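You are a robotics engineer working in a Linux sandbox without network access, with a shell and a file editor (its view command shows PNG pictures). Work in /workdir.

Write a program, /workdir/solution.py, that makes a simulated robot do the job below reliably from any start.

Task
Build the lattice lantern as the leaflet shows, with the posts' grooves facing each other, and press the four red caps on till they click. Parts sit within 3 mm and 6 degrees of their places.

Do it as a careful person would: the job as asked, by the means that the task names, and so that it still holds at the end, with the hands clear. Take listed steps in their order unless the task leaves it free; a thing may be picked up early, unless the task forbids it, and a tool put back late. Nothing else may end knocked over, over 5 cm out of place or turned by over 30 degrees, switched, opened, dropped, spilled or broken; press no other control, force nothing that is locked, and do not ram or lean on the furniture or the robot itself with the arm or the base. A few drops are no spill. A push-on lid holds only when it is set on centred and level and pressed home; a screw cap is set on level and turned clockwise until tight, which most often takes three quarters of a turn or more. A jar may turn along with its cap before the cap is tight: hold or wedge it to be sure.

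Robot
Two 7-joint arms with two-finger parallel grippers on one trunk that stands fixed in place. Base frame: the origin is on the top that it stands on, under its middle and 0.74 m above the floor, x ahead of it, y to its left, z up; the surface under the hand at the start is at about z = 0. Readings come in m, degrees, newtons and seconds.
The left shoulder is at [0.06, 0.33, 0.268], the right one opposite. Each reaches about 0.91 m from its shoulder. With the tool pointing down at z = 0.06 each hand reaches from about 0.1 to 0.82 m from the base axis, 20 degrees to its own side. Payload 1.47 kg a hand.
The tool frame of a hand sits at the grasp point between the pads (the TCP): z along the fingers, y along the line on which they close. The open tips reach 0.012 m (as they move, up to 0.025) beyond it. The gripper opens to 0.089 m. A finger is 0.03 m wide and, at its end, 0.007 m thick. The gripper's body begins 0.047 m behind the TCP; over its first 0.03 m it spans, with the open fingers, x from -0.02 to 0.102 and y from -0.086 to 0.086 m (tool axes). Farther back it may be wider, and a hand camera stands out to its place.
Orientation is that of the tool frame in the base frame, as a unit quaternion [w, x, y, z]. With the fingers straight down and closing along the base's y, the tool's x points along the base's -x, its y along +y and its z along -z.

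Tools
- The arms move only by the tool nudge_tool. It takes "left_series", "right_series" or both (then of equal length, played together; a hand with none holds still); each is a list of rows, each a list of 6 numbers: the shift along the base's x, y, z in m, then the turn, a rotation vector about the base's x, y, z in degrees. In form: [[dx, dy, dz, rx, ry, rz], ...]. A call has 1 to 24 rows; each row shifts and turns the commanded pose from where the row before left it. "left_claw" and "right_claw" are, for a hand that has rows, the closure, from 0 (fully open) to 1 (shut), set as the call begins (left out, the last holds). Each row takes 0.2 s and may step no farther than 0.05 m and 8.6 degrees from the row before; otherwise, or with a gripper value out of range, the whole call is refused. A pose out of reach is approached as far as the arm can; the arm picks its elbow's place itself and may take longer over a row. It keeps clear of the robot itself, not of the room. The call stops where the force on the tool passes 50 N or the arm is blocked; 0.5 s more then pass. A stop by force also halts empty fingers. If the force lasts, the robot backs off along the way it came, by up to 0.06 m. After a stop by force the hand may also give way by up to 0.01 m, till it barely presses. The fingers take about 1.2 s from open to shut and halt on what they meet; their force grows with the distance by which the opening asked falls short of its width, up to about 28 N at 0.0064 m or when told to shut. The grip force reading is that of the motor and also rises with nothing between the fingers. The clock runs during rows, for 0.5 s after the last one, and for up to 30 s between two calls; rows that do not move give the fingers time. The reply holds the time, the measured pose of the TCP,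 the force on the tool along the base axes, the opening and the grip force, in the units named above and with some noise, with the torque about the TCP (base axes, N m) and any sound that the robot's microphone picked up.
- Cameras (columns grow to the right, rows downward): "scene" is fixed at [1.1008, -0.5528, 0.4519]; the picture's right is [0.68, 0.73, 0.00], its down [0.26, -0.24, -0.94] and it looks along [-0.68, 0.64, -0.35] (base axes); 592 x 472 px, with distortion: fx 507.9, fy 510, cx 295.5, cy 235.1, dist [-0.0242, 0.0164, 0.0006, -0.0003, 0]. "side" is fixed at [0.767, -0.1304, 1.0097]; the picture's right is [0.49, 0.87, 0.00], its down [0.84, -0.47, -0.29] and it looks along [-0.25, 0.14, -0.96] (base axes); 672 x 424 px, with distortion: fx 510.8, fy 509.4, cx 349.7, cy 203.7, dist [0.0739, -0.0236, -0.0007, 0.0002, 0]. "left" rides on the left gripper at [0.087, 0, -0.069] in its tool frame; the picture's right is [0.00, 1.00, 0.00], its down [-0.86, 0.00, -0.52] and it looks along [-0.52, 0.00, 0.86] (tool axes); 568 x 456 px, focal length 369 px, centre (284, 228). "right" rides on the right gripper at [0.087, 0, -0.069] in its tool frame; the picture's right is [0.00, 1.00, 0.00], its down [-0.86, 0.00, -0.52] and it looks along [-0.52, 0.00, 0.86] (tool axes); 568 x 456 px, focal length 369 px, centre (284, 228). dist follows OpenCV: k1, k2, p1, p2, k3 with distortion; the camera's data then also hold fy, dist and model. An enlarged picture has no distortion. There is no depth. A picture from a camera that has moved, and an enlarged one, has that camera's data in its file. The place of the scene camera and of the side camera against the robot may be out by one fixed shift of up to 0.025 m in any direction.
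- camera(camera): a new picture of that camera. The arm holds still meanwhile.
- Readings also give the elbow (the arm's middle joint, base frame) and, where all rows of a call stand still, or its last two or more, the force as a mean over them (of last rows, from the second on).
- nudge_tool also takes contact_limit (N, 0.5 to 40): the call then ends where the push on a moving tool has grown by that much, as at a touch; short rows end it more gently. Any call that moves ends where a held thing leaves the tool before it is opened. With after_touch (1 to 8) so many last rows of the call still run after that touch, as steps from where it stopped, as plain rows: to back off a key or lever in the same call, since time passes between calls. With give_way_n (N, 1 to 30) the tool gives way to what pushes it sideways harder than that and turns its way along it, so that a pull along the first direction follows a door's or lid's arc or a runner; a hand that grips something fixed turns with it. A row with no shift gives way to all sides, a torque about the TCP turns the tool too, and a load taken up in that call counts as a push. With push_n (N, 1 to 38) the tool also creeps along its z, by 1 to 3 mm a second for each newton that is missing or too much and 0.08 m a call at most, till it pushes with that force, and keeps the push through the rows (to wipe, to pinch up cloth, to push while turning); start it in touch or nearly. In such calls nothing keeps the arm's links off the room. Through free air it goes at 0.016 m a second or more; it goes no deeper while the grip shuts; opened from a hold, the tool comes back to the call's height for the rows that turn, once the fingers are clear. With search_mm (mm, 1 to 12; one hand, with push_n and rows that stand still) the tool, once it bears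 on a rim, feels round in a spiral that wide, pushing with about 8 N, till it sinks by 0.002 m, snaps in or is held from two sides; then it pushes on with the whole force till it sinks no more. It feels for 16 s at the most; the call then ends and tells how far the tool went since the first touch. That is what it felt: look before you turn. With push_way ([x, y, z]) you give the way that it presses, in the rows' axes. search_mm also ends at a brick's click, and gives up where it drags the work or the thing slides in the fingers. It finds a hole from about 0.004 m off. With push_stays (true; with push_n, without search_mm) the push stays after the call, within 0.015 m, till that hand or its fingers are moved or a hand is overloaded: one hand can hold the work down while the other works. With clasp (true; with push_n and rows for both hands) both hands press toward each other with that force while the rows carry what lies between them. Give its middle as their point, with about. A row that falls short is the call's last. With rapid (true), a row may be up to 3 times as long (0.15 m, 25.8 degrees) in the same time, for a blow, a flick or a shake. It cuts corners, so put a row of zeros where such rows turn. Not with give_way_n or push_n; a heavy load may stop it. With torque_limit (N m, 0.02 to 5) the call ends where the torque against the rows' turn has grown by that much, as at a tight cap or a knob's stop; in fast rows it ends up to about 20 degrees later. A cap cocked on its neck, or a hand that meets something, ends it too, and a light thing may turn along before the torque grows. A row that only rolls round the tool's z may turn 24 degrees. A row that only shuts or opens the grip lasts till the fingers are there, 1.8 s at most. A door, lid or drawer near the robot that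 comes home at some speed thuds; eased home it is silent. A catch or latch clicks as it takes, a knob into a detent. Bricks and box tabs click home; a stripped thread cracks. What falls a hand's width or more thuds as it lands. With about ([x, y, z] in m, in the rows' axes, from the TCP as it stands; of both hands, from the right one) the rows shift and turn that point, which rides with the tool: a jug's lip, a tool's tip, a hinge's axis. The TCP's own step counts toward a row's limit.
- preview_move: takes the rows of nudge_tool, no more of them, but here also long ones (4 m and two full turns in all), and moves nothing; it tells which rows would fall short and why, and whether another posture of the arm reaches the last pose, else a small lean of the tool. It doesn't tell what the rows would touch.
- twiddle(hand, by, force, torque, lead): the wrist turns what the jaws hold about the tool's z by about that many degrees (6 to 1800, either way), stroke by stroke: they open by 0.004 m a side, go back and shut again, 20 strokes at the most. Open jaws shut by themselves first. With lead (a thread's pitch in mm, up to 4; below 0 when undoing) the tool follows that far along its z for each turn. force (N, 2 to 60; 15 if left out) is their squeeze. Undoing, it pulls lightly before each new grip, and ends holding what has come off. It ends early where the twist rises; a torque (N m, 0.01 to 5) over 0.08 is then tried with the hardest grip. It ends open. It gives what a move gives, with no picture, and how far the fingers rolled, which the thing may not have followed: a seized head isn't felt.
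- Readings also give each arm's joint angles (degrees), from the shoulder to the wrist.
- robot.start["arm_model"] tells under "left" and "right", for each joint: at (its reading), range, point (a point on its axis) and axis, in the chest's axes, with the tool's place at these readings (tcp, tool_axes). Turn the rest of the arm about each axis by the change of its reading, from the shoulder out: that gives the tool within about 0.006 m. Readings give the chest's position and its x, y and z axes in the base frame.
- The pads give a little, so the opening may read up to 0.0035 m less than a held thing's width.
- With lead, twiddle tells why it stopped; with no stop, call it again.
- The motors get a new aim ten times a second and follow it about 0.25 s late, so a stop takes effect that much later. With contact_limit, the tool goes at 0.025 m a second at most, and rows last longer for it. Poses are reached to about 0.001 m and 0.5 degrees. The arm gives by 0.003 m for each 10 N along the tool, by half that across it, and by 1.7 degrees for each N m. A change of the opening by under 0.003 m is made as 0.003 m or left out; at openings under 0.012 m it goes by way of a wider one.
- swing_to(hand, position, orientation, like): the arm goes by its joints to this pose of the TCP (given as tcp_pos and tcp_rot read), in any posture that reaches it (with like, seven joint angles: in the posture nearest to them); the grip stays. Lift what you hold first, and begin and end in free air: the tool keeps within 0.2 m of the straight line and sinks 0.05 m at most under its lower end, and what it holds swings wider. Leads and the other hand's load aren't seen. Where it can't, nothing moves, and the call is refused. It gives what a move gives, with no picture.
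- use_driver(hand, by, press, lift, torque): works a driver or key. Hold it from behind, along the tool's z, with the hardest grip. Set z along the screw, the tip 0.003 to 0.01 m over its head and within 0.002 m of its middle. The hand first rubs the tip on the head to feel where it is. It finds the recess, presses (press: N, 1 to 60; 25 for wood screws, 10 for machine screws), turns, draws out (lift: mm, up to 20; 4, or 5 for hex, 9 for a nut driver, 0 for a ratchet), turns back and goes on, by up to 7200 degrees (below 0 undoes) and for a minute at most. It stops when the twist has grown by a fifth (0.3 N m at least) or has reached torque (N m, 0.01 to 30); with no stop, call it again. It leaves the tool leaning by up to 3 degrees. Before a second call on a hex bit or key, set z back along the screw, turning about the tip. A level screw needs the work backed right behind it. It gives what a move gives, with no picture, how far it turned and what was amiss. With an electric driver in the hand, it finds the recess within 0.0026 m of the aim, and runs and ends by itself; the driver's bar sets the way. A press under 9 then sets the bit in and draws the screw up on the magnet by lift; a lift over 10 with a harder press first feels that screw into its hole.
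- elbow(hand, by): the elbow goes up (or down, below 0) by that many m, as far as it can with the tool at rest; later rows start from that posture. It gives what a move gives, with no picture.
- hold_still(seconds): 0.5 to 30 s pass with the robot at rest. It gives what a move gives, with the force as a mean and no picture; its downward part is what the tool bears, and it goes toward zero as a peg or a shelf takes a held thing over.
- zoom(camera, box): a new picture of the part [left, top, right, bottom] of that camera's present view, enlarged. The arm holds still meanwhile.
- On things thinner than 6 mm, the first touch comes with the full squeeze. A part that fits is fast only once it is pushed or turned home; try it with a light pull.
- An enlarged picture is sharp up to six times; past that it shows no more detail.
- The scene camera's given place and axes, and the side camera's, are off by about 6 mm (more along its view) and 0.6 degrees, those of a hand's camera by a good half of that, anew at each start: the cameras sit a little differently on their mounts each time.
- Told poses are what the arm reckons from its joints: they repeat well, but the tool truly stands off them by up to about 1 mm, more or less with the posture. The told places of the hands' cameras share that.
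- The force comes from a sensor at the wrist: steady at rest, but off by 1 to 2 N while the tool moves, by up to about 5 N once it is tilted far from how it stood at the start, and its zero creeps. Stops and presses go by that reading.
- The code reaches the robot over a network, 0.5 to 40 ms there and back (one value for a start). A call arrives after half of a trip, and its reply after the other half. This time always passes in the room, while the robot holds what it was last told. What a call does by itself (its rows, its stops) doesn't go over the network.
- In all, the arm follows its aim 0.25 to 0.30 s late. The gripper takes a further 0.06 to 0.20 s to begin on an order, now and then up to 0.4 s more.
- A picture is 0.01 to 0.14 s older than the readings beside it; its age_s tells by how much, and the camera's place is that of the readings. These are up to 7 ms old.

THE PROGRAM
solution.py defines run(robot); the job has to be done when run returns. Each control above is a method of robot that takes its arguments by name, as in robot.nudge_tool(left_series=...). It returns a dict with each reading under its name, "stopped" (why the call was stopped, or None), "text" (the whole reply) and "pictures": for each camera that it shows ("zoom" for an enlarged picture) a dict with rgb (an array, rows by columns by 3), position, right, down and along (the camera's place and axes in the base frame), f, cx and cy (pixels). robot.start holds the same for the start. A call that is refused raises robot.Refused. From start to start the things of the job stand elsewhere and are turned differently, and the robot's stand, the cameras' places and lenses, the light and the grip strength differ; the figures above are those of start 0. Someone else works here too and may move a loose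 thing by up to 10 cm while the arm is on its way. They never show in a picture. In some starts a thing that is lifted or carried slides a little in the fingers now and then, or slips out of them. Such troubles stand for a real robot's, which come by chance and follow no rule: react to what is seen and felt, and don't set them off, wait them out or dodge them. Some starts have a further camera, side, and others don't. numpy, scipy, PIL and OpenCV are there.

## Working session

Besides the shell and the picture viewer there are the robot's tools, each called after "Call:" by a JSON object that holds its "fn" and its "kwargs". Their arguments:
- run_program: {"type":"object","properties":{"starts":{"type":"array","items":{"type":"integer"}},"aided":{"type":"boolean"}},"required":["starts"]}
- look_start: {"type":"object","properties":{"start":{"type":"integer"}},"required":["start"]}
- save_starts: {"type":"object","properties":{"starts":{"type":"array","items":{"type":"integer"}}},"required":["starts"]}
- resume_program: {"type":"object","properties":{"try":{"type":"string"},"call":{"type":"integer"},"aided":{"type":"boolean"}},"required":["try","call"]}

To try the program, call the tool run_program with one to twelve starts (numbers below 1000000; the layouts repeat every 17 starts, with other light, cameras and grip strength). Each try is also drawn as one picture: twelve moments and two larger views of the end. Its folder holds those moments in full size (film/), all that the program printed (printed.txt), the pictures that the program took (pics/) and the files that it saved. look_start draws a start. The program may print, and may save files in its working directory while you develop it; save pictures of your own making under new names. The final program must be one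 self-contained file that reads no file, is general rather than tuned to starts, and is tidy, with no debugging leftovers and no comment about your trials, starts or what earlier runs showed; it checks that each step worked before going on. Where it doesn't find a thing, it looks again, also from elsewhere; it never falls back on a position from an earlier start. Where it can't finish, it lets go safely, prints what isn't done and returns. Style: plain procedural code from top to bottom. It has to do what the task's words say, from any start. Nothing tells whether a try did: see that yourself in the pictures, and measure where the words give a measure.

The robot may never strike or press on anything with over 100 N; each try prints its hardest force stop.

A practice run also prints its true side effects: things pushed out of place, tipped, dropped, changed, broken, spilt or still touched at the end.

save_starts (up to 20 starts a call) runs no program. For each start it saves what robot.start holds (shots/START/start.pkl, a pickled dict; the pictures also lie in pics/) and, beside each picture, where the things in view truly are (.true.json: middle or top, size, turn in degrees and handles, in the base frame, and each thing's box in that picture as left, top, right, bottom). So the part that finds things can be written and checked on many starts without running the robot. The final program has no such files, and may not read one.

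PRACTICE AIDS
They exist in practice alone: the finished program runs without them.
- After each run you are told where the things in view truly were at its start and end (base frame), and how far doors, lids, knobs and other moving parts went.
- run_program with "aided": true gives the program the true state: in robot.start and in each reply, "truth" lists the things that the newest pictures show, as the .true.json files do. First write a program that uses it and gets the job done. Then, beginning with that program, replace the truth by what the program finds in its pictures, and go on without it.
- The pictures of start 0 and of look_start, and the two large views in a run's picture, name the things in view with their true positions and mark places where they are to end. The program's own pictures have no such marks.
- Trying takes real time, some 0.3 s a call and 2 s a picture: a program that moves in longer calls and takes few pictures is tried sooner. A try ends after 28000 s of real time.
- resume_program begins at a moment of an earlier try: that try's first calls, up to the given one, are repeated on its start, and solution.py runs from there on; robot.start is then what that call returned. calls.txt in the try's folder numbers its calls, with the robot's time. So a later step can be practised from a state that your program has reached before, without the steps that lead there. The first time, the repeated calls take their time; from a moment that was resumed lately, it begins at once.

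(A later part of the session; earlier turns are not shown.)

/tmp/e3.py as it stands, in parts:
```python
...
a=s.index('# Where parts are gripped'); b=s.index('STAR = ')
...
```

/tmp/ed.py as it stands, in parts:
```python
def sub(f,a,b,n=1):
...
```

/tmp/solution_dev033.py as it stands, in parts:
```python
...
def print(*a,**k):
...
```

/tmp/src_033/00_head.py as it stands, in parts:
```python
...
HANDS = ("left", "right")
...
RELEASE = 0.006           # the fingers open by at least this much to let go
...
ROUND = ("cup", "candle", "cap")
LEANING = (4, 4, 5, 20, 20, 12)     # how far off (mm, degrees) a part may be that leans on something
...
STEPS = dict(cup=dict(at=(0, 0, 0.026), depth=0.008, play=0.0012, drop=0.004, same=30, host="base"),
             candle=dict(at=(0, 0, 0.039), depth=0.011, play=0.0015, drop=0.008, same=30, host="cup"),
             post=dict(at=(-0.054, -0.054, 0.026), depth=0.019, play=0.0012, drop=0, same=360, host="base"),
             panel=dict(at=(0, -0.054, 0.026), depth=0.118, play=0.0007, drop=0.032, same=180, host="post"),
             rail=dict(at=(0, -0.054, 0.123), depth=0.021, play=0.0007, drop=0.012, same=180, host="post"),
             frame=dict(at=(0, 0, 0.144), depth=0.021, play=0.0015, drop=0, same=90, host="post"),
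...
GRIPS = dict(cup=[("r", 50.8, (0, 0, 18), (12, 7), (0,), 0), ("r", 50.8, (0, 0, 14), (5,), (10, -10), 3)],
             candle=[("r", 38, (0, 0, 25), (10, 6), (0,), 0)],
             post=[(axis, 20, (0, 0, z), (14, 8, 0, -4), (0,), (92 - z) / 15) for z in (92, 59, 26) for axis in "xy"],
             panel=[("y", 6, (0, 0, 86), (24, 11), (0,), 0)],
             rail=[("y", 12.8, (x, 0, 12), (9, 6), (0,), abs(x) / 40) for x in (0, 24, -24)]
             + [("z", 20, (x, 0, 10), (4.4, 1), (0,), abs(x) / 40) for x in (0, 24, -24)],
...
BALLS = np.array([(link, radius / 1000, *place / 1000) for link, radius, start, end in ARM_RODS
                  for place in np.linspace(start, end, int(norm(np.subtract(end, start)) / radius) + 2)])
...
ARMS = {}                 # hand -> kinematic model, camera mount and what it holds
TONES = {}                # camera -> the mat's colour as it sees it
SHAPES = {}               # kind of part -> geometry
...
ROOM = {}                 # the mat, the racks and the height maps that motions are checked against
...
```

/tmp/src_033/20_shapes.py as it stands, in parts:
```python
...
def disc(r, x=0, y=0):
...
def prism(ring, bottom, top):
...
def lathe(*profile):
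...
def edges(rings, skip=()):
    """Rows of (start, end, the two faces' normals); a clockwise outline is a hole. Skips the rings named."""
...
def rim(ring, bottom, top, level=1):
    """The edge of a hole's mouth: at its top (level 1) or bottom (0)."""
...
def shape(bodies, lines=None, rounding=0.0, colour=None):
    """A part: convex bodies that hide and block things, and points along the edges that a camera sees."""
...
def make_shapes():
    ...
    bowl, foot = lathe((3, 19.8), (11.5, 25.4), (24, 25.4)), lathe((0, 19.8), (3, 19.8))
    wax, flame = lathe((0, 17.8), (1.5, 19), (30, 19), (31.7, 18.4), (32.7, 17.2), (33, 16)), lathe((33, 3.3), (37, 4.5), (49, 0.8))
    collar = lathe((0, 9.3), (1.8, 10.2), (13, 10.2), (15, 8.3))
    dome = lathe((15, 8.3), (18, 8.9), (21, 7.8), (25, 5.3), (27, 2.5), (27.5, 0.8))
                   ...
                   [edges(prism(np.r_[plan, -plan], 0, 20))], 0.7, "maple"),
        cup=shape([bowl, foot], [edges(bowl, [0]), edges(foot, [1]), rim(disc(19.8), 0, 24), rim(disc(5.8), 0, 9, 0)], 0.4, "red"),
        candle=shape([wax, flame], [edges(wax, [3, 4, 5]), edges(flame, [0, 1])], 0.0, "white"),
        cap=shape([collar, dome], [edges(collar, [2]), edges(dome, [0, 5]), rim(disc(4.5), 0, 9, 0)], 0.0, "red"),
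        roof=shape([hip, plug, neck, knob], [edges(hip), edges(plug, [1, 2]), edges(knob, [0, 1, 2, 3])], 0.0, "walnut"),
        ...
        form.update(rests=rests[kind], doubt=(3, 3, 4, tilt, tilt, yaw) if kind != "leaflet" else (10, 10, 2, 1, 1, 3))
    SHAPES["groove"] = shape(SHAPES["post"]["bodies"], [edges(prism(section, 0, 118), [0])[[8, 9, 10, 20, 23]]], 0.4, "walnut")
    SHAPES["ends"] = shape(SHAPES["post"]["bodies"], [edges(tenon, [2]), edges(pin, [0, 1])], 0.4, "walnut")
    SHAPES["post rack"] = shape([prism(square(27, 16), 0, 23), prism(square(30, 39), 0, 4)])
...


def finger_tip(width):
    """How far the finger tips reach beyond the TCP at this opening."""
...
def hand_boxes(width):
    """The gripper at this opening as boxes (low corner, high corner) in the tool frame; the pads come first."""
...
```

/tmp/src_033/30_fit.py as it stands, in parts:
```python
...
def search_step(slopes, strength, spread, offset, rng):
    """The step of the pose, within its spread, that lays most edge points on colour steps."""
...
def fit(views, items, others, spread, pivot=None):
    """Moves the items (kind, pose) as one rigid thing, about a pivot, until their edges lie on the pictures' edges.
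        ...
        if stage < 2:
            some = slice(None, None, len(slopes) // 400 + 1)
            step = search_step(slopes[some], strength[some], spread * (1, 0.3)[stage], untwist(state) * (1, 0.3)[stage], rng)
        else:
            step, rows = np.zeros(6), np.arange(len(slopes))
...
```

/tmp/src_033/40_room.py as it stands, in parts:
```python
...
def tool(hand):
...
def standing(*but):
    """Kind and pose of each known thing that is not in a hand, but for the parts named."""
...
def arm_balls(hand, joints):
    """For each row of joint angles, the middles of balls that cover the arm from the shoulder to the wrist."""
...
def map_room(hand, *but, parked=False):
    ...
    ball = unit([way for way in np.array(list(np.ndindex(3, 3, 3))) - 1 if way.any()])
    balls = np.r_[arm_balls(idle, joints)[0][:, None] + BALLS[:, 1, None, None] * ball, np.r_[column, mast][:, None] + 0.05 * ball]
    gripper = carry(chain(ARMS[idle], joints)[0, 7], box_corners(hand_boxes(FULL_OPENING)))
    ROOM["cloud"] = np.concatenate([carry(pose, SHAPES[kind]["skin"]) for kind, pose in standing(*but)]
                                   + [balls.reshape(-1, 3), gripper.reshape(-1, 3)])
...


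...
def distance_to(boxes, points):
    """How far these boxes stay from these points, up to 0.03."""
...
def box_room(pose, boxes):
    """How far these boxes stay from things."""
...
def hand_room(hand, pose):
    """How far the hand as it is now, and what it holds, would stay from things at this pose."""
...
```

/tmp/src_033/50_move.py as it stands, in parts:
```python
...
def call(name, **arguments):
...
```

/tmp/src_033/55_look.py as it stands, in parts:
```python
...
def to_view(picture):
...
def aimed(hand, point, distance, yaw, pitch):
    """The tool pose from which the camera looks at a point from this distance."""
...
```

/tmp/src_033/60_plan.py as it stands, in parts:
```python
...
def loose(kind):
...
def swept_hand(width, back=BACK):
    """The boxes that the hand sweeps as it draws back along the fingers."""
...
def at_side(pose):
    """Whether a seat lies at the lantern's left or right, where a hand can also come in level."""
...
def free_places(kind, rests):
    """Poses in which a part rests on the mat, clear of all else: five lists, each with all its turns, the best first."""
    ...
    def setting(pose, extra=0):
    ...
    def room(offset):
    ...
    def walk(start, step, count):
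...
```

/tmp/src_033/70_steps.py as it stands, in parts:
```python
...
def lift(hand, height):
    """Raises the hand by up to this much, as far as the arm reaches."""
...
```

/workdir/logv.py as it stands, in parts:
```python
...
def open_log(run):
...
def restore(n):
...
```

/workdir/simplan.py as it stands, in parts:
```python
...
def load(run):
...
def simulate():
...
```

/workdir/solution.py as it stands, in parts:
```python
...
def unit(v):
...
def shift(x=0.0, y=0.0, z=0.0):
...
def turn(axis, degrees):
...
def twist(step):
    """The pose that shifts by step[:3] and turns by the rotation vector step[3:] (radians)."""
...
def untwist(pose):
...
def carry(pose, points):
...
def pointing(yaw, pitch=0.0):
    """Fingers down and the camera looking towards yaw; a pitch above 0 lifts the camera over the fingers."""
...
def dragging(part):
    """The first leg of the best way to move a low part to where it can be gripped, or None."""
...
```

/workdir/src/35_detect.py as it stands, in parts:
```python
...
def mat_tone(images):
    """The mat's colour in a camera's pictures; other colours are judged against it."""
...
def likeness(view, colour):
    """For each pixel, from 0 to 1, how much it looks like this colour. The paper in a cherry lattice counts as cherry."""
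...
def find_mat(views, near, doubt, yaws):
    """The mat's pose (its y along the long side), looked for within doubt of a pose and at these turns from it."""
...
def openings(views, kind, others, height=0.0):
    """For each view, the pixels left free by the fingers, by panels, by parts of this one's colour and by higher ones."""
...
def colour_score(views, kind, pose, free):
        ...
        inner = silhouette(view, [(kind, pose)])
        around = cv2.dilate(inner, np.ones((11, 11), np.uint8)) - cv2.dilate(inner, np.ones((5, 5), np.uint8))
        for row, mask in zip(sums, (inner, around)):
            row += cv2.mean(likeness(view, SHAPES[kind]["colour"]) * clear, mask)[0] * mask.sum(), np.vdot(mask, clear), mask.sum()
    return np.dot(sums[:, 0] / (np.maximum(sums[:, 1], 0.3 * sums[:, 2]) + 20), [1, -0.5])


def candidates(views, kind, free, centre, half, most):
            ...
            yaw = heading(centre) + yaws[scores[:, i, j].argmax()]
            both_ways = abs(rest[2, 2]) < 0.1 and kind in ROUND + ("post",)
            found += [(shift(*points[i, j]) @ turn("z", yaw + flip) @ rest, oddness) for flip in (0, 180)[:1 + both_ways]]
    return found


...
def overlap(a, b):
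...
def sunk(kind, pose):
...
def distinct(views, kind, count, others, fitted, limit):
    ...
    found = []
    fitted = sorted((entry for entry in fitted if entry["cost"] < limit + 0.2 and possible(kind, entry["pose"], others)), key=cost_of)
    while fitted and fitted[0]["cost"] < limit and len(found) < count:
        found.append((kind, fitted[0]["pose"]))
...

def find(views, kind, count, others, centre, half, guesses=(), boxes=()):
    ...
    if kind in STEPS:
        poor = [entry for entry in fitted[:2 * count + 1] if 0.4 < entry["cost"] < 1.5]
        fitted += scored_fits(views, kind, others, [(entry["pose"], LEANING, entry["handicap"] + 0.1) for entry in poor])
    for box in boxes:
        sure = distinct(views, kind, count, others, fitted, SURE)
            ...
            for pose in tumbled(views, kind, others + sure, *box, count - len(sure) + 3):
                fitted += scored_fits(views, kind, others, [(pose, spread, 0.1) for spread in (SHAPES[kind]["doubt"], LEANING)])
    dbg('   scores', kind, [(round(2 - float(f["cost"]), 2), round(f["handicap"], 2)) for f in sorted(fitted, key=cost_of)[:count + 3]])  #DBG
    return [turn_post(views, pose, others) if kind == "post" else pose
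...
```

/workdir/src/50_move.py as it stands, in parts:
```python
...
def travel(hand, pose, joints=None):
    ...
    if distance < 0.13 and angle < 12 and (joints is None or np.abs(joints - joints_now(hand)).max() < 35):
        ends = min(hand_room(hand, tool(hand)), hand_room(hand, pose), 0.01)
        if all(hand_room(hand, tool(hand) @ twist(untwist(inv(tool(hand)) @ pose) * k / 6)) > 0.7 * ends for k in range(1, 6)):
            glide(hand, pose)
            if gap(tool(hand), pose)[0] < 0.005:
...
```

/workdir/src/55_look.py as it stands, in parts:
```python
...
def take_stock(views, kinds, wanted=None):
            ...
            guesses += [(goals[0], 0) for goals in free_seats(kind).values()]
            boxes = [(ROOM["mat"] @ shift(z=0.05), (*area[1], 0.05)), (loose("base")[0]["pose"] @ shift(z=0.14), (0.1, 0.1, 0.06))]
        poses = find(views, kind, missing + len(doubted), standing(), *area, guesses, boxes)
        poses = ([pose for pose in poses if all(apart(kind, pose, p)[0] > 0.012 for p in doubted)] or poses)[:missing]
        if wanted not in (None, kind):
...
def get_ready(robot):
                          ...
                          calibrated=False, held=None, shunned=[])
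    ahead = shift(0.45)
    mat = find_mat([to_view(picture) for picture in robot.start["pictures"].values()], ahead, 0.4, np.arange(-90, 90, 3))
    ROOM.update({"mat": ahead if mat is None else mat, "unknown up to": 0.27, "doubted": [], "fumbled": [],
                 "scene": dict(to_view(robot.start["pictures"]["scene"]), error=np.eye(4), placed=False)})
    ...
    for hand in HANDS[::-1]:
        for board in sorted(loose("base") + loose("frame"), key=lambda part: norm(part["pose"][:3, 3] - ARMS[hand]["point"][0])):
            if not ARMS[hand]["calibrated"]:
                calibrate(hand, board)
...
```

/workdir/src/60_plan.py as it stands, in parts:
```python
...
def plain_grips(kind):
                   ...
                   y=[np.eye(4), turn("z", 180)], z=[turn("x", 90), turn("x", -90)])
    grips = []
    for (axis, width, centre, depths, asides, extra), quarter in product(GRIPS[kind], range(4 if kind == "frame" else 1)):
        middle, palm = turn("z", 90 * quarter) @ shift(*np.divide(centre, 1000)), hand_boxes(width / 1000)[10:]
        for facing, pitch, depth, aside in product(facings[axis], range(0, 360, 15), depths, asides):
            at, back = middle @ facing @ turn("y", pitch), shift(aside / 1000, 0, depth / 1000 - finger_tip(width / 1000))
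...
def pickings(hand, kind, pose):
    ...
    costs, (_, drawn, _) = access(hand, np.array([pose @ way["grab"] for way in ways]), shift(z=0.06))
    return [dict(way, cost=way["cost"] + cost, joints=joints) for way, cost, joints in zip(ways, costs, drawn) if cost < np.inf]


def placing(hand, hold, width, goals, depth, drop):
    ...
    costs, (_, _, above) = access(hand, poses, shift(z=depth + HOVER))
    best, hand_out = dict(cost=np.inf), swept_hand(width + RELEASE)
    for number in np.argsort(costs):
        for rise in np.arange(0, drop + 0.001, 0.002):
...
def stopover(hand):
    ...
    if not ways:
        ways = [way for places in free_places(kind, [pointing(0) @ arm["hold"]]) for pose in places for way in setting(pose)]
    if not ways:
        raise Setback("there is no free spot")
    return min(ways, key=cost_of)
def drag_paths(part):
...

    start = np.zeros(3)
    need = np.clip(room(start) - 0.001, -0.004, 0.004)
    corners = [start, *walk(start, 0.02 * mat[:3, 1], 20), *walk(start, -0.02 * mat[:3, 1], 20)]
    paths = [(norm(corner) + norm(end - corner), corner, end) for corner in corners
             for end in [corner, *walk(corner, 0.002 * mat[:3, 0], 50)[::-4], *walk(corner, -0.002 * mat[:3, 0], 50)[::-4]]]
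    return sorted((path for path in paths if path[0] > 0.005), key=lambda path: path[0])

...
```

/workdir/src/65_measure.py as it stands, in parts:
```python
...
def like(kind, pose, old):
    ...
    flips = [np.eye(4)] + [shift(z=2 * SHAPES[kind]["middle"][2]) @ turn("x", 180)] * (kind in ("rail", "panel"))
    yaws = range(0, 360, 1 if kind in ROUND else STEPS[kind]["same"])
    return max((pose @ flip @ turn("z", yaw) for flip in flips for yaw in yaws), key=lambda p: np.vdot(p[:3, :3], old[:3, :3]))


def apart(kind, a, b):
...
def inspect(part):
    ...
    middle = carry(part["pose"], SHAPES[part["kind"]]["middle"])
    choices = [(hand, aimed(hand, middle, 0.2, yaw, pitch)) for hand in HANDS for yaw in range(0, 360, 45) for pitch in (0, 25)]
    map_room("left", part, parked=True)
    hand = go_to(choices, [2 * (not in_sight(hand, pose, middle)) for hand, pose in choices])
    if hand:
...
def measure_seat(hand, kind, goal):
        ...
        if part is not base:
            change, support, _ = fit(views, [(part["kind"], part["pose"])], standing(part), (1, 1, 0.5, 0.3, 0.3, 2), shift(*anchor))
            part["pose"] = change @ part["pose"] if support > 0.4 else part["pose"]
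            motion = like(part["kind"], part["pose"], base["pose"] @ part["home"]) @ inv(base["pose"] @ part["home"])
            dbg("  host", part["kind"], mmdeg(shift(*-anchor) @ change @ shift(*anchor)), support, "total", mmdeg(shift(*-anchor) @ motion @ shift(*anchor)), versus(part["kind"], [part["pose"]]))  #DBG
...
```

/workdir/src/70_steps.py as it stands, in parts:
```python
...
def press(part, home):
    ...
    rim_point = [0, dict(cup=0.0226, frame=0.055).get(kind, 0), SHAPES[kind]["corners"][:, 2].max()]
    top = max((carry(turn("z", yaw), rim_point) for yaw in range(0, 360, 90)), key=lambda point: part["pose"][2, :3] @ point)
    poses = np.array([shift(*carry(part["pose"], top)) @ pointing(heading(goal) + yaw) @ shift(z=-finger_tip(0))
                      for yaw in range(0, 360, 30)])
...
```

```bash
cd /workdir && awk 'length>120 && length<=124 {print FILENAME":"FNR": "length": "$0}' src/*.py | grep -v '#DBG'
```

```text
src/00_head.py:31: 121: TABLE = np.array([[-0.3, -0.47], [0.19, 0.46]])      # about the mat's middle: where a part's middle is safe on the table
src/20_shapes.py:111: 121:         roof=shape([hip, plug, neck, knob], [edges(hip), edges(plug, [1, 2]), edges(knob, [0, 1, 2, 3])], 0.0, "walnut"),
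src/35_detect.py:23: 122:     """For each pixel, from 0 to 1, how much it looks like this colour. The paper in a cherry lattice counts as cherry."""
src/35_detect.py:109: 122:     """For each view, the pixels left free by the fingers, by panels, by parts of this one's colour and by higher ones."""
src/35_detect.py:153: 122:             found += [(shift(*points[i, j]) @ turn("z", yaw + flip) @ rest, oddness) for flip in (0, 180)[:1 + both_ways]]
src/35_detect.py:172: 124:     free = openings(views, kind, [(k, pose) for k, pose in others if carry(pose, SHAPES[k]["middle"])[2] > low - 0.04], low)
src/35_detect.py:250: 124:     return sunk(kind, pose) < 0.015 and all(overlap((kind, pose), item) < 0.2 for item in others if item[0] not in supports)
src/35_detect.py:274: 121:         fitted += scored_fits(views, kind, others, [(entry["pose"], LEANING, entry["handicap"] + 0.1) for entry in poor])
src/40_room.py:130: 123:     return [*raised[spare > 0], *(joints - [0, up, 0, all_up - up, 0, 0, 0] for all_up, up in zip((12, 28, 45), shoulder))]
src/50_move.py:33: 124:         if call("nudge_tool", **{hand + "_series": np.array(rows[first:first + 24], float).tolist()}, **options)["stopped"]:
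src/55_look.py:192: 121:                 TONES[camera] = mat_tone([view["image"] for view in views if view["camera"] == camera] + [lens["image"]])
src/55_look.py:208: 121:     mat = find_mat([to_view(picture) for picture in robot.start["pictures"].values()], ahead, 0.4, np.arange(-90, 90, 3))
src/60_plan.py:37: 122:     for (axis, width, centre, depths, asides, extra), quarter in product(GRIPS[kind], range(4 if kind == "frame" else 1)):
src/60_plan.py:40: 122:             at, back = middle @ facing @ turn("y", pitch), shift(aside / 1000, 0, depth / 1000 - finger_tip(width / 1000))
src/60_plan.py:44: 124:                 grips += [dict(hold=hold, grab=at @ turn("x", lean) @ back, width=width / 1000, plays=(0.024, 0.014, 0.007),
src/60_plan.py:86: 123:         cost += 1.5 * (np.abs(poses - shunned).max(axis=(1, 2)) < 0.1) + (norm((poses - shunned)[:, :3, 3], axis=1) < 0.02)
src/60_plan.py:138: 121:             if room > 0.001 and all(box_room(shift(z=z) @ pose, hand_boxes(width)) > 0.001 for z in (0.015, 0.03, 0.05)):
src/60_plan.py:173: 123:                 best[seat] = min(best[seat], dict(way, part=part, seat=seat, cost=way["cost"] + then["cost"]), key=cost_of)
src/60_plan.py:188: 122:     """The transfer of a rail from a seat at a side to one that a rail lying on its face cannot be brought to, or None."""
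src/60_plan.py:190: 122:     if any(at_side(goals[0]) for goals in seats.values()) or any(abs(part["pose"][2, 2]) > 0.3 for part in loose("rail")):
src/60_plan.py:216: 121:     """Poses in which a part rests on the mat, clear of all else: five lists, each with all its turns, the best first."""
src/60_plan.py:235: 122:     """The way to lay the held part down: so that it can be taken to a seat, else where it was taken, else as it hangs."""
src/60_plan.py:238: 121:     rolls = np.array([turn("z", roll) for roll in range(0, 360, 30 if kind in ROUND else 90 if kind == "post" else 360)])
src/60_plan.py:239: 124:     rests = [tilt for tilt, _, _ in SHAPES[kind]["rests"][kind in ("post", "panel"):]] + [turn("x", -90)] * (kind == "rail")
src/60_plan.py:283: 124:              for end in [corner, *walk(corner, 0.002 * mat[:3, 0], 50)[::-4], *walk(corner, -0.002 * mat[:3, 0], 50)[::-4]]]
src/60_plan.py:292: 124:     return [dict(touch=top @ pointing(lengthwise + yaw) @ turn("x", lean) @ shift(0, 0.007 * np.sign(lean), -finger_tip(0)),
src/60_plan.py:309: 122:                 if behind > rear - 0.04 and distance_to(hand_boxes(0), carry(inv(touch), skin - 0.008 * unit(step))) == 0:
src/60_plan.py:322: 122:         clear = [way for way in choices if all(box_room(moved @ way["touch"], swept_hand(0)) > 0.002 for moved in shifts)]
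src/65_measure.py:63: 121:     """The fixed camera's view of these points, placed by the lantern's edges. It comes in a list, which may be empty."""
src/65_measure.py:173: 124:     fits = scored_fits(views, kind, standing(part), [(goal, spread, 0), (part["pose"], spread, 0.05), (goal, LEANING, 0.2)])
src/70_steps.py:61: 121:     lift(hand, next((rise for rise in np.arange(0.07, 0.2, 0.02) if hand_room(hand, shift(z=rise) @ grab) > 0.018), 0.2))
```

```bash
cd /workdir && cp -r src /tmp/src_034pre && python - <<'E'
exec(open('/tmp/ed.py').read())
sub('00_head.py','''TABLE = np.array([[-0.3, -0.47], [0.19, 0.46]])      # about the mat's middle: where a part's middle is safe on the table''','''TABLE = np.array([[-0.3, -0.47], [0.19, 0.46]])      # about the mat's middle: where a part is safe on the table''')
sub('20_shapes.py','''    wax, flame = lathe((0, 17.8), (1.5, 19), (30, 19), (31.7, 18.4), (32.7, 17.2), (33, 16)), lathe((33, 3.3), (37, 4.5), (49, 0.8))
''','''    wax = lathe((0, 17.8), (1.5, 19), (30, 19), (31.7, 18.4), (32.7, 17.2), (33, 16))
    flame = lathe((33, 3.3), (37, 4.5), (49, 0.8))
''')
sub('20_shapes.py','''        cup=shape([bowl, foot], [edges(bowl, [0]), edges(foot, [1]), rim(disc(19.8), 0, 24), rim(disc(5.8), 0, 9, 0)], 0.4, "red"),
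''','''        cup=shape([bowl, foot],
                  [edges(bowl, [0]), edges(foot, [1]), rim(disc(19.8), 0, 24), rim(disc(5.8), 0, 9, 0)], 0.4, "red"),
''')
sub('20_shapes.py','''        roof=shape([hip, plug, neck, knob], [edges(hip), edges(plug, [1, 2]), edges(knob, [0, 1, 2, 3])], 0.0, "walnut"),
''','''        roof=shape([hip, plug, neck, knob],
                   [edges(hip), edges(plug, [1, 2]), edges(knob, [0, 1, 2, 3])], 0.0, "walnut"),
''')
sub('20_shapes.py','''    SHAPES["groove"] = shape(SHAPES["post"]["bodies"], [edges(prism(section, 0, 118), [0])[[8, 9, 10, 20, 23]]], 0.4, "walnut")
''','''    groove = edges(prism(section, 0, 118), [0])[[8, 9, 10, 20, 23]]
    SHAPES["groove"] = shape(SHAPES["post"]["bodies"], [groove], 0.4, "walnut")
''')
sub('30_fit.py','''            some = slice(None, None, len(slopes) // 400 + 1)
            step = search_step(slopes[some], strength[some], spread * (1, 0.3)[stage], untwist(state) * (1, 0.3)[stage], rng)
''','''            some, share = slice(None, None, len(slopes) // 400 + 1), (1, 0.3)[stage]
            step = search_step(slopes[some], strength[some], spread * share, untwist(state) * share, rng)
''')
sub('35_detect.py','''"""For each pixel, from 0 to 1, how much it looks like this colour. The paper in a cherry lattice counts as cherry."""''','''"""For each pixel, from 0 to 1, how much it looks like this colour. A cherry lattice's paper counts as cherry."""''')
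sub('35_detect.py','''"""For each view, the pixels left free by the fingers, by panels, by parts of this one's colour and by higher ones."""''','''"""For each view, the pixels left free by the fingers, panels, parts of this one's colour and higher parts."""''')
sub('35_detect.py','''        for row, mask in zip(sums, (inner, around)):
            row += cv2.mean(likeness(view, SHAPES[kind]["colour"]) * clear, mask)[0] * mask.sum(), np.vdot(mask, clear), mask.sum()
''','''        match = likeness(view, SHAPES[kind]["colour"]) * clear
        for row, mask in zip(sums, (inner, beside)):
            row += cv2.mean(match, mask)[0] * mask.sum(), np.vdot(mask, clear), mask.sum()
''')
sub('35_detect.py','''        around = cv2.dilate(inner''','''        beside = cv2.dilate(inner''')
sub('35_detect.py','''            both_ways = abs(rest[2, 2]) < 0.1 and kind in ROUND + ("post",)
            found += [(shift(*points[i, j]) @ turn("z", yaw + flip) @ rest, oddness) for flip in (0, 180)[:1 + both_ways]]
''','''            flips = (0, 180) if abs(rest[2, 2]) < 0.1 and kind in ROUND + ("post",) else (0,)
            found += [(shift(*points[i, j]) @ turn("z", yaw + flip) @ rest, oddness) for flip in flips]
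''')
sub('35_detect.py','''    free = openings(views, kind, [(k, pose) for k, pose in others if carry(pose, SHAPES[k]["middle"])[2] > low - 0.04], low)
''','''    high = [(k, pose) for k, pose in others if carry(pose, SHAPES[k]["middle"])[2] > low - 0.04]
    free = openings(views, kind, high, low)
''')
sub('35_detect.py','''    return sunk(kind, pose) < 0.015 and all(overlap((kind, pose), item) < 0.2 for item in others if item[0] not in supports)
''','''    return (sunk(kind, pose) < 0.015
            and all(overlap((kind, pose), item) < 0.2 for item in others if item[0] not in supports))
''')
sub('35_detect.py','''    fitted = sorted((entry for entry in fitted if entry["cost"] < limit + 0.2 and possible(kind, entry["pose"], others)), key=cost_of)
''','''    fitted = [entry for entry in sorted(fitted, key=cost_of)
              if entry["cost"] < limit + 0.2 and possible(kind, entry["pose"], others)]
''')
sub('35_detect.py','''        poor = [entry for entry in fitted[:2 * count + 1] if 0.4 < entry["cost"] < 1.5]
        fitted += scored_fits(views, kind, others, [(entry["pose"], LEANING, entry["handicap"] + 0.1) for entry in poor])
''','''        fitted += scored_fits(views, kind, others, [(entry["pose"], LEANING, entry["handicap"] + 0.1)
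                                                    for entry in fitted[:2 * count + 1] if 0.4 < entry["cost"] < 1.5])
''')
sub('35_detect.py','''                fitted += scored_fits(views, kind, others, [(pose, spread, 0.1) for spread in (SHAPES[kind]["doubt"], LEANING)])
''','''                fitted += scored_fits(views, kind, others, [(pose, SHAPES[kind]["doubt"], 0.1), (pose, LEANING, 0.1)])
''')
sub('40_room.py','''    balls = np.r_[arm_balls(idle, joints)[0][:, None] + BALLS[:, 1, None, None] * ball, np.r_[column, mast][:, None] + 0.05 * ball]
''','''    balls = np.r_[arm_balls(idle, joints)[0][:, None] + BALLS[:, 1, None, None] * ball,
                  np.r_[column, mast][:, None] + 0.05 * ball]
''')
sub('40_room.py','''    return [*raised[spare > 0], *(joints - [0, up, 0, all_up - up, 0, 0, 0] for all_up, up in zip((12, 28, 45), shoulder))]
''','''    swung = [joints - [0, up, 0, all_up - up, 0, 0, 0] for all_up, up in zip((12, 28, 45), shoulder)]
    return [*raised[spare > 0], *swung]
''')
sub('50_move.py','''        if call("nudge_tool", **{hand + "_series": np.array(rows[first:first + 24], float).tolist()}, **options)["stopped"]:
''','''        series = {hand + "_series": np.array(rows[first:first + 24], float).tolist()}
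        if call("nudge_tool", **series, **options)["stopped"]:
''')
sub('50_move.py','''        ends = min(hand_room(hand, tool(hand)), hand_room(hand, pose), 0.01)
        if all(hand_room(hand, tool(hand) @ twist(untwist(inv(tool(hand)) @ pose) * k / 6)) > 0.7 * ends for k in range(1, 6)):
''','''        step, ends = untwist(inv(tool(hand)) @ pose), min(hand_room(hand, tool(hand)), hand_room(hand, pose), 0.01)
        if all(hand_room(hand, tool(hand) @ twist(step * k / 6)) > 0.7 * ends for k in range(1, 6)):
''')
sub('55_look.py','''            boxes = [(ROOM["mat"] @ shift(z=0.05), (*area[1], 0.05)), (loose("base")[0]["pose"] @ shift(z=0.14), (0.1, 0.1, 0.06))]
''','''            boxes = [(ROOM["mat"] @ shift(z=0.05), (*area[1], 0.05)),
                     (loose("base")[0]["pose"] @ shift(z=0.14), (0.1, 0.1, 0.06))]
''')
sub('55_look.py','''                TONES[camera] = mat_tone([view["image"] for view in views if view["camera"] == camera] + [lens["image"]])
''','''                images = [view["image"] for view in views if view["camera"] == camera]
                TONES[camera] = mat_tone(images + [lens["image"]])
''')
sub('55_look.py','''    ahead = shift(0.45)
    mat = find_mat([to_view(picture) for picture in robot.start["pictures"].values()], ahead, 0.4, np.arange(-90, 90, 3))
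''','''    ahead, views = shift(0.45), [to_view(picture) for picture in robot.start["pictures"].values()]
    mat = find_mat(views, ahead, 0.4, np.arange(-90, 90, 3))
''')
sub('55_look.py','''        for board in sorted(loose("base") + loose("frame"), key=lambda part: norm(part["pose"][:3, 3] - ARMS[hand]["point"][0])):
''','''        shoulder = ARMS[hand]["point"][0]
        for board in sorted(loose("base") + loose("frame"), key=lambda part: norm(part["pose"][:3, 3] - shoulder)):
''')
sub('60_plan.py','''    grips = []
    for (axis, width, centre, depths, asides, extra), quarter in product(GRIPS[kind], range(4 if kind == "frame" else 1)):
        middle, palm = turn("z", 90 * quarter) @ shift(*np.divide(centre, 1000)), hand_boxes(width / 1000)[10:]
''','''    grips, quarters = [], range(4 if kind == "frame" else 1)
    for (axis, width_mm, centre, depths, asides, extra), quarter in product(GRIPS[kind], quarters):
        width = width_mm / 1000
        middle, palm = turn("z", 90 * quarter) @ shift(*np.divide(centre, 1000)), hand_boxes(width)[10:]
''')
sub('60_plan.py','''depth / 1000 - finger_tip(width / 1000))''','''depth / 1000 - finger_tip(width))''')
sub('60_plan.py','''@ back, width=width / 1000, plays''','''@ back, width=width, plays''')
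sub('60_plan.py','''        cost += 1.5 * (np.abs(poses - shunned).max(axis=(1, 2)) < 0.1) + (norm((poses - shunned)[:, :3, 3], axis=1) < 0.02)
''','''        off = poses - shunned
        cost += 1.5 * (np.abs(off).max(axis=(1, 2)) < 0.1) + (norm(off[:, :3, 3], axis=1) < 0.02)
''')
sub('60_plan.py','''    return [dict(way, cost=way["cost"] + cost, joints=joints) for way, cost, joints in zip(ways, costs, drawn) if cost < np.inf]
''','''    return [dict(way, cost=way["cost"] + cost, joints=joints)
            for way, cost, joints in zip(ways, costs, drawn) if cost < np.inf]
''')
sub('60_plan.py','''    best, hand_out = dict(cost=np.inf), swept_hand(width + RELEASE)
''','''    best, hand_in, hand_out = dict(cost=np.inf), hand_boxes(width), swept_hand(width + RELEASE)
''')
sub('60_plan.py','''all(box_room(shift(z=z) @ pose, hand_boxes(width)) > 0.001 for z in (0.015, 0.03, 0.05))''','''all(box_room(shift(z=z) @ pose, hand_in) > 0.001 for z in (0.015, 0.03, 0.05))''')
sub('60_plan.py','''                best[seat] = min(best[seat], dict(way, part=part, seat=seat, cost=way["cost"] + then["cost"]), key=cost_of)
''','''                whole = dict(way, part=part, seat=seat, cost=way["cost"] + then["cost"])
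                best[seat] = min(best[seat], whole, key=cost_of)
''')
sub('60_plan.py','''"""The transfer of a rail from a seat at a side to one that a rail lying on its face cannot be brought to, or None."""''','''"""The transfer of a rail from a seat at a side to one that a rail lying on its face cannot get to, or None."""''')
sub('60_plan.py','''    if any(at_side(goals[0]) for goals in seats.values()) or any(abs(part["pose"][2, 2]) > 0.3 for part in loose("rail")):
''','''    upright = any(abs(part["pose"][2, 2]) > 0.3 for part in loose("rail"))
    if upright or any(at_side(goals[0]) for goals in seats.values()):
''')
sub('60_plan.py','''"""Poses in which a part rests on the mat, clear of all else: five lists, each with all its turns, the best first."""''','''"""Poses in which a part rests on the mat, clear of all else: five lists with all its turns, the best first."""''')
sub('60_plan.py','''"""The way to lay the held part down: so that it can be taken to a seat, else where it was taken, else as it hangs."""''','''"""How to lay the held part down: so that it can be taken to a seat, else where it was taken, else as it hangs."""''')
sub('60_plan.py','''    rolls = np.array([turn("z", roll) for roll in range(0, 360, 30 if kind in ROUND else 90 if kind == "post" else 360)])
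    rests = [tilt for tilt, _, _ in SHAPES[kind]["rests"][kind in ("post", "panel"):]] + [turn("x", -90)] * (kind == "rail")
''','''    same = 30 if kind in ROUND else 90 if kind == "post" else 360
    rolls = np.array([turn("z", roll) for roll in range(0, 360, same)])
    rests = [tilt for tilt, _, _ in SHAPES[kind]["rests"][kind in ("post", "panel"):]]
    rests += [turn("x", -90)] * (kind == "rail")
''')
sub('60_plan.py','''        ways = [way for places in free_places(kind, [pointing(0) @ arm["hold"]]) for pose in places for way in setting(pose)]
''','''        ways = [way for places in free_places(kind, [pointing(0) @ arm["hold"]])
                for pose in places for way in setting(pose)]
''')
sub('60_plan.py','''    start = np.zeros(3)
    need = np.clip(room(start) - 0.001, -0.004, 0.004)
    corners = [start, *walk(start, 0.02 * mat[:3, 1], 20), *walk(start, -0.02 * mat[:3, 1], 20)]
    paths = [(norm(corner) + norm(end - corner), corner, end) for corner in corners
             for end in [corner, *walk(corner, 0.002 * mat[:3, 0], 50)[::-4], *walk(corner, -0.002 * mat[:3, 0], 50)[::-4]]]
''','''    start, along, across = np.zeros(3), 0.02 * mat[:3, 1], 0.002 * mat[:3, 0]
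    need = np.clip(room(start) - 0.001, -0.004, 0.004)
    corners = [start, *walk(start, along, 20), *walk(start, -along, 20)]
    paths = [(norm(corner) + norm(end - corner), corner, end) for corner in corners
             for end in [corner, *walk(corner, across, 50)[::-4], *walk(corner, -across, 50)[::-4]]]
''')
sub('60_plan.py','''    return [dict(touch=top @ pointing(lengthwise + yaw) @ turn("x", lean) @ shift(0, 0.007 * np.sign(lean), -finger_tip(0)),
                 on_top=True, cost=4 + 2 * (yaw % 180 != 0) + abs(lean) / 5)
            for yaw, lean in product(range(0, 360, 45), (0, 15, -15, 30, -30))]
''','''    tips = {lean: turn("x", lean) @ shift(0, 0.007 * np.sign(lean), -finger_tip(0)) for lean in (0, 15, -15, 30, -30)}
    return [dict(touch=top @ pointing(lengthwise + yaw) @ tips[lean], on_top=True,
                 cost=4 + 2 * (yaw % 180 != 0) + abs(lean) / 5) for yaw, lean in product(range(0, 360, 45), tips)]
''')
sub('60_plan.py','''                if behind > rear - 0.04 and distance_to(hand_boxes(0), carry(inv(touch), skin - 0.008 * unit(step))) == 0:
''','''                meets = distance_to(hand_boxes(0), carry(inv(touch), skin - 0.008 * unit(step))) == 0
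                if meets and behind > rear - 0.04:
''')
sub('60_plan.py','''        clear = [way for way in choices if all(box_room(moved @ way["touch"], swept_hand(0)) > 0.002 for moved in shifts)]
''','''        clear = [way for way in choices
                 if all(box_room(moved @ way["touch"], swept_hand(0)) > 0.002 for moved in shifts)]
''')
sub('65_measure.py','''    yaws = range(0, 360, 1 if kind in ROUND else STEPS[kind]["same"])
    return max((pose @ flip @ turn("z", yaw) for flip in flips for yaw in yaws), key=lambda p: np.vdot(p[:3, :3], old[:3, :3]))
''','''    yaws = range(0, 360, 1 if kind in ROUND else STEPS[kind]["same"])
    poses = (pose @ flip @ turn("z", yaw) for flip in flips for yaw in yaws)
    return max(poses, key=lambda turned: np.vdot(turned[:3, :3], old[:3, :3]))
''')
sub('65_measure.py','''    choices = [(hand, aimed(hand, middle, 0.2, yaw, pitch)) for hand in HANDS for yaw in range(0, 360, 45) for pitch in (0, 25)]
''','''    choices = [(hand, aimed(hand, middle, 0.2, yaw, pitch))
               for hand, yaw, pitch in product(HANDS, range(0, 360, 45), (0, 25))]
''')
sub('65_measure.py','''"""The fixed camera's view of these points, placed by the lantern's edges. It comes in a list, which may be empty."""''','''"""The fixed camera's view of these points, placed by the lantern's edges, in a list that may be empty."""''')
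sub('65_measure.py','''            change, support, _ = fit(views, [(part["kind"], part["pose"])], standing(part), (1, 1, 0.5, 0.3, 0.3, 2), shift(*anchor))
''','''            change, support, _ = fit(views, [(part["kind"], part["pose"])], standing(part),
                                     (1, 1, 0.5, 0.3, 0.3, 2), shift(*anchor))
''')
sub('65_measure.py','''    fits = scored_fits(views, kind, standing(part), [(goal, spread, 0), (part["pose"], spread, 0.05), (goal, LEANING, 0.2)])
''','''    tries = [(goal, spread, 0), (part["pose"], spread, 0.05), (goal, LEANING, 0.2)]
    fits = scored_fits(views, kind, standing(part), tries)
''')
sub('70_steps.py','''    lift(hand, next((rise for rise in np.arange(0.07, 0.2, 0.02) if hand_room(hand, shift(z=rise) @ grab) > 0.018), 0.2))
''','''    rises = (rise for rise in np.arange(0.07, 0.2, 0.02) if hand_room(hand, shift(z=rise) @ grab) > 0.018)
    lift(hand, next(rises, 0.2))
''')
sub('70_steps.py','''    top = max((carry(turn("z", yaw), rim_point) for yaw in range(0, 360, 90)), key=lambda point: part["pose"][2, :3] @ point)
''','''    rim_points = [carry(turn("z", yaw), rim_point) for yaw in range(0, 360, 90)]
    top = max(rim_points, key=lambda point: part["pose"][2, :3] @ point)
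''')
E
./final.sh; awk 'length>120 {print FNR": "length": "$0}' solution.py; diff -r /tmp/src_034pre src | grep -c '^>'; cat simplan.py | head -40
```

```text
2245 solution.py
0
92
# offline: plan the whole build on a logged survey
exec(open('/workdir/logv.py').read())
def dbg(*a): pass
make_grips()
def load(run):
    open_log(run); V=[full(v) for v in LOG['survey']]
    st=pickle.load(open('/workdir/shots/1/start.pkl','rb'))
    for h in HANDS:
        ARMS[h].update(read_arm(st,h),shunned=[],held=None,calibrated=True)
        NOW[h+'_joint angles']=ARMS[h]['rest']*ARMS[h]['sign']; NOW[h+'_width']=FULL_OPENING
    PARTS[:]=[]; ROOM['unknown up to']=0; ROOM['doubted']=[]; ROOM['fumbled']=[]; take_stock(V,tuple(COUNTS)); return V
def pitch(T): return round(np.degrees(np.arccos(-T[2,2])))
def simulate():
  for kind in STEPS:
    while free_seats(kind):
        t=time.time()
        if not loose(kind): print(kind,'missing'); break
        w=choose(kind)[0]; t=time.time()-t
        if w is None:
            print(kind,'NO PICK',[mmdeg(p['pose']) for p in loose(kind)]); p=loose(kind)[0]; s,g=next(iter(free_seats(kind).items())); p.update(seat=s,pose=g[0]); continue
        h,p=w['hand'],w['part']; g=p['pose']@w['grab']; A=ARMS[h]
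        map_room(h,parked=True); NOW[h+'_width']=FULL_OPENING; r0=route(h,A['rest'],w['joints'])
        A.update(held=p,hold=w['hold'],width=w['width']); map_room(h,parked=True); NOW[h+'_width']=w['width']
        t2=time.time(); pl=seating(h,kind,w['hold'],w['width']).get(w['seat']) if w['seat'] is not None else stopover(h); t2=time.time()-t2
        if pl is None: print(kind,'NO PLACE'); s,gg=next(iter(free_seats(kind).items())); p.update(seat=s,pose=gg[0]); A['held']=None; continue
        for up in (0.15,0.12,0.09,0.06):
            j,sp=solve_arm(h,shift(z=up)@g,w['joints'])
            if sp[0]>0: break
        r1=route(h,j[0],pl['joints'])
        print('%s %s seat %s cost %.1f pitch %d>%d open %.0f rise %.0f routes %s %s q%s>%s %.1fs %.1fs'%(kind,h[0],w['seat'],w['cost'],pitch(g),pitch(pl['goal']@inv(w['hold'])),(w['opening']-w['width'])*1e3,pl['rise']*1e3,r0 and len(r0),r1 and len(r1),w['joints'].round().astype(int).tolist(),pl['joints'].round().astype(int).tolist(),t,t2))
        A['held']=None; p['pose']=squared(kind,pl['goal'])
        if w['seat'] is not None: p['seat']=w['seat']
if __name__=='__main__':
  for r in sys.argv[1:]:
    print('==',r); load(r); simulate()
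```

```bash
cd /workdir && cat > /tmp/t40.py <<'E'
__name__='x'
exec(open('/workdir/simplan.py').read())
load('033_start128'); simulate()
open_log('033_start128'); restore(max(n for n in LOG['snaps'] if n<=641)); 
p=min(loose('rail'),key=lambda p:p['pose'][0,3]); w=dragging(p); print(w and (w['hand'],w['step'],w['cost'],w['on_top']))
restore(max(n for n in LOG['snaps'] if n<=983)); p=min(loose('cap'),key=lambda p:p['pose'][0,3]); w=dragging(p); print(w and (w['hand'],w['step'],w['cost'],w['on_top']))
E
timeout 560 python /tmp/t40.py 2>&1 | cut -c1-110; python - <<'E'
import ast,builtins
s=open('/workdir/solution.py').read(); t=ast.parse(s)
defs=[n.name for n in t.body if isinstance(n,(ast.FunctionDef,ast.ClassDef))]
names=[n.id for n in ast.walk(t) if isinstance(n,ast.Name) and isinstance(n.ctx,ast.Load)]
print('unused',[d for d in defs if d not in names])
print('dups',[d for d in set(defs) if defs.count(d)>1])
st={n.id for n in ast.walk(t) if isinstance(n,ast.Name) and isinstance(n.ctx,ast.Store)}|{a.arg for n in ast.walk(t) if isinstance(n,ast.arguments) for a in n.args+n.kwonlyargs+[x for x in (n.vararg,n.kwarg) if x]}|{n.name for n in ast.walk(t) if isinstance(n,(ast.FunctionDef,ast.ClassDef,ast.ExceptHandler))}|{(a.asname or a.name) for n in ast.walk(t) if isinstance(n,(ast.Import,ast.ImportFrom)) for a in n.names}
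print('undefined',set(names)-st-set(dir(builtins))); print('unread',[x for x in st if x and x not in names])
E
```

```text
cup r seat 0 cost 0.4 pitch 0>0 open 24 rise 0 routes 1 1 q[37, 27, -30, 101, 16, 56, 60]>[44, 14, 0, 117, 0, 
candle l seat 0 cost 1.1 pitch 1>0 open 24 rise 2 routes 1 1 q[-26, 31, 0, 90, 0, 59, 35]>[-40, 6, 0, 122, 0, 
post r seat 1 cost 10.3 pitch 0>0 open 24 rise 0 routes 1 1 q[32, 4, -30, 113, 2, 64, 1]>[35, 9, 0, 108, 0, 63
post r seat 3 cost 10.3 pitch 0>0 open 24 rise 0 routes 1 3 q[35, -8, -30, 125, -5, 62, 7]>[52, 8, 0, 109, 0, 
post r seat 0 cost 10.5 pitch 0>0 open 24 rise 0 routes 1 1 q[37, -20, -30, 135, -11, 64, 14]>[44, -7, 0, 127,
post r seat 2 cost 10.8 pitch 15>15 open 24 rise 0 routes 1 3 q[35, -12, -30, 127, -4, 79, 9]>[48, 33, 0, 72, 
panel l seat 3 cost 0.5 pitch 2>0 open 24 rise 0 routes 1 1 q[-33, -15, 30, 136, 11, 59, -100]>[-45, -8, 0, 11
panel r seat 1 cost 1.5 pitch 15>15 open 24 rise 0 routes 1 2 q[64, 37, 0, 76, 8, 54, -31]>[45, 24, 0, 74, -11
panel l seat 2 cost 10.3 pitch 1>0 open 24 rise 0 routes 1 1 q[-32, -6, 30, 128, 4, 57, -94]>[-35, -6, 0, 113,
panel l seat 0 cost 11.3 pitch 15>15 open 24 rise 0 routes 1 1 q[-46, -23, 30, 143, 29, 66, -123]>[-40, 17, 0,
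rail l seat 3 cost 0.2 pitch 1>0 open 24 rise 0 routes 1 2 q[-19, 4, 0, 129, 0, 46, -109]>[-45, -6, 0, 122, 0,
rail l seat 0 cost 10.3 pitch 0>0 open 24 rise 0 routes 1 2 q[-21, -3, 0, 138, 0, 45, -111]>[-45, 8, 0, 105, 0
rail r seat 2 cost 10.6 pitch 1>0 open 24 rise 0 routes 1 2 q[57, 33, 0, 87, 1, 60, -34]>[48, 14, 0, 98, 0, 68
rail NO PICK ['(287.0 6.8 -1.0|1.17 1.64 96.46)']
frame r seat 0 cost 0.2 pitch 0>0 open 24 rise 0 routes 1 2 q[24, 4, 0, 130, 0, 46, 113]>[48, 14, 0, 95, 0, 71
cap l seat 0 cost 12.0 pitch 1>0 open 24 rise 6 routes 1 2 q[-23, 34, 30, 94, -19, 58, 13]>[-49, 1, 0, 111, 0,
cap l seat 2 cost 14.2 pitch 3>90 open 24 rise 4 routes 1 2 q[-28, 17, 30, 115, -12, 54, -26]>[-55, 22, 60, 13
cap l seat 3 cost 14.9 pitch 4>90 open 24 rise 4 routes 1 3 q[-42, 40, 30, 81, -21, 68, -1]>[27, 18, -30, 126,
cap NO PICK ['(529.0 117.9 23.1|99.57 -49.55 92.55)']
roof r seat 0 cost 0.6 pitch 0>0 open 24 rise 0 routes 1 3 q[31, 31, 0, 87, 0, 62, 58]>[44, 6, 0, 103, 0, 72, 
('right', array([-0.01,  0.  ,  0.  ]), np.float64(4.108422238666747), False)
('left', array([0.03, 0.  , 0.  ]), np.float64(6.586905886114195), True)
unused []
dups []
undefined set()
unread ['_']
```

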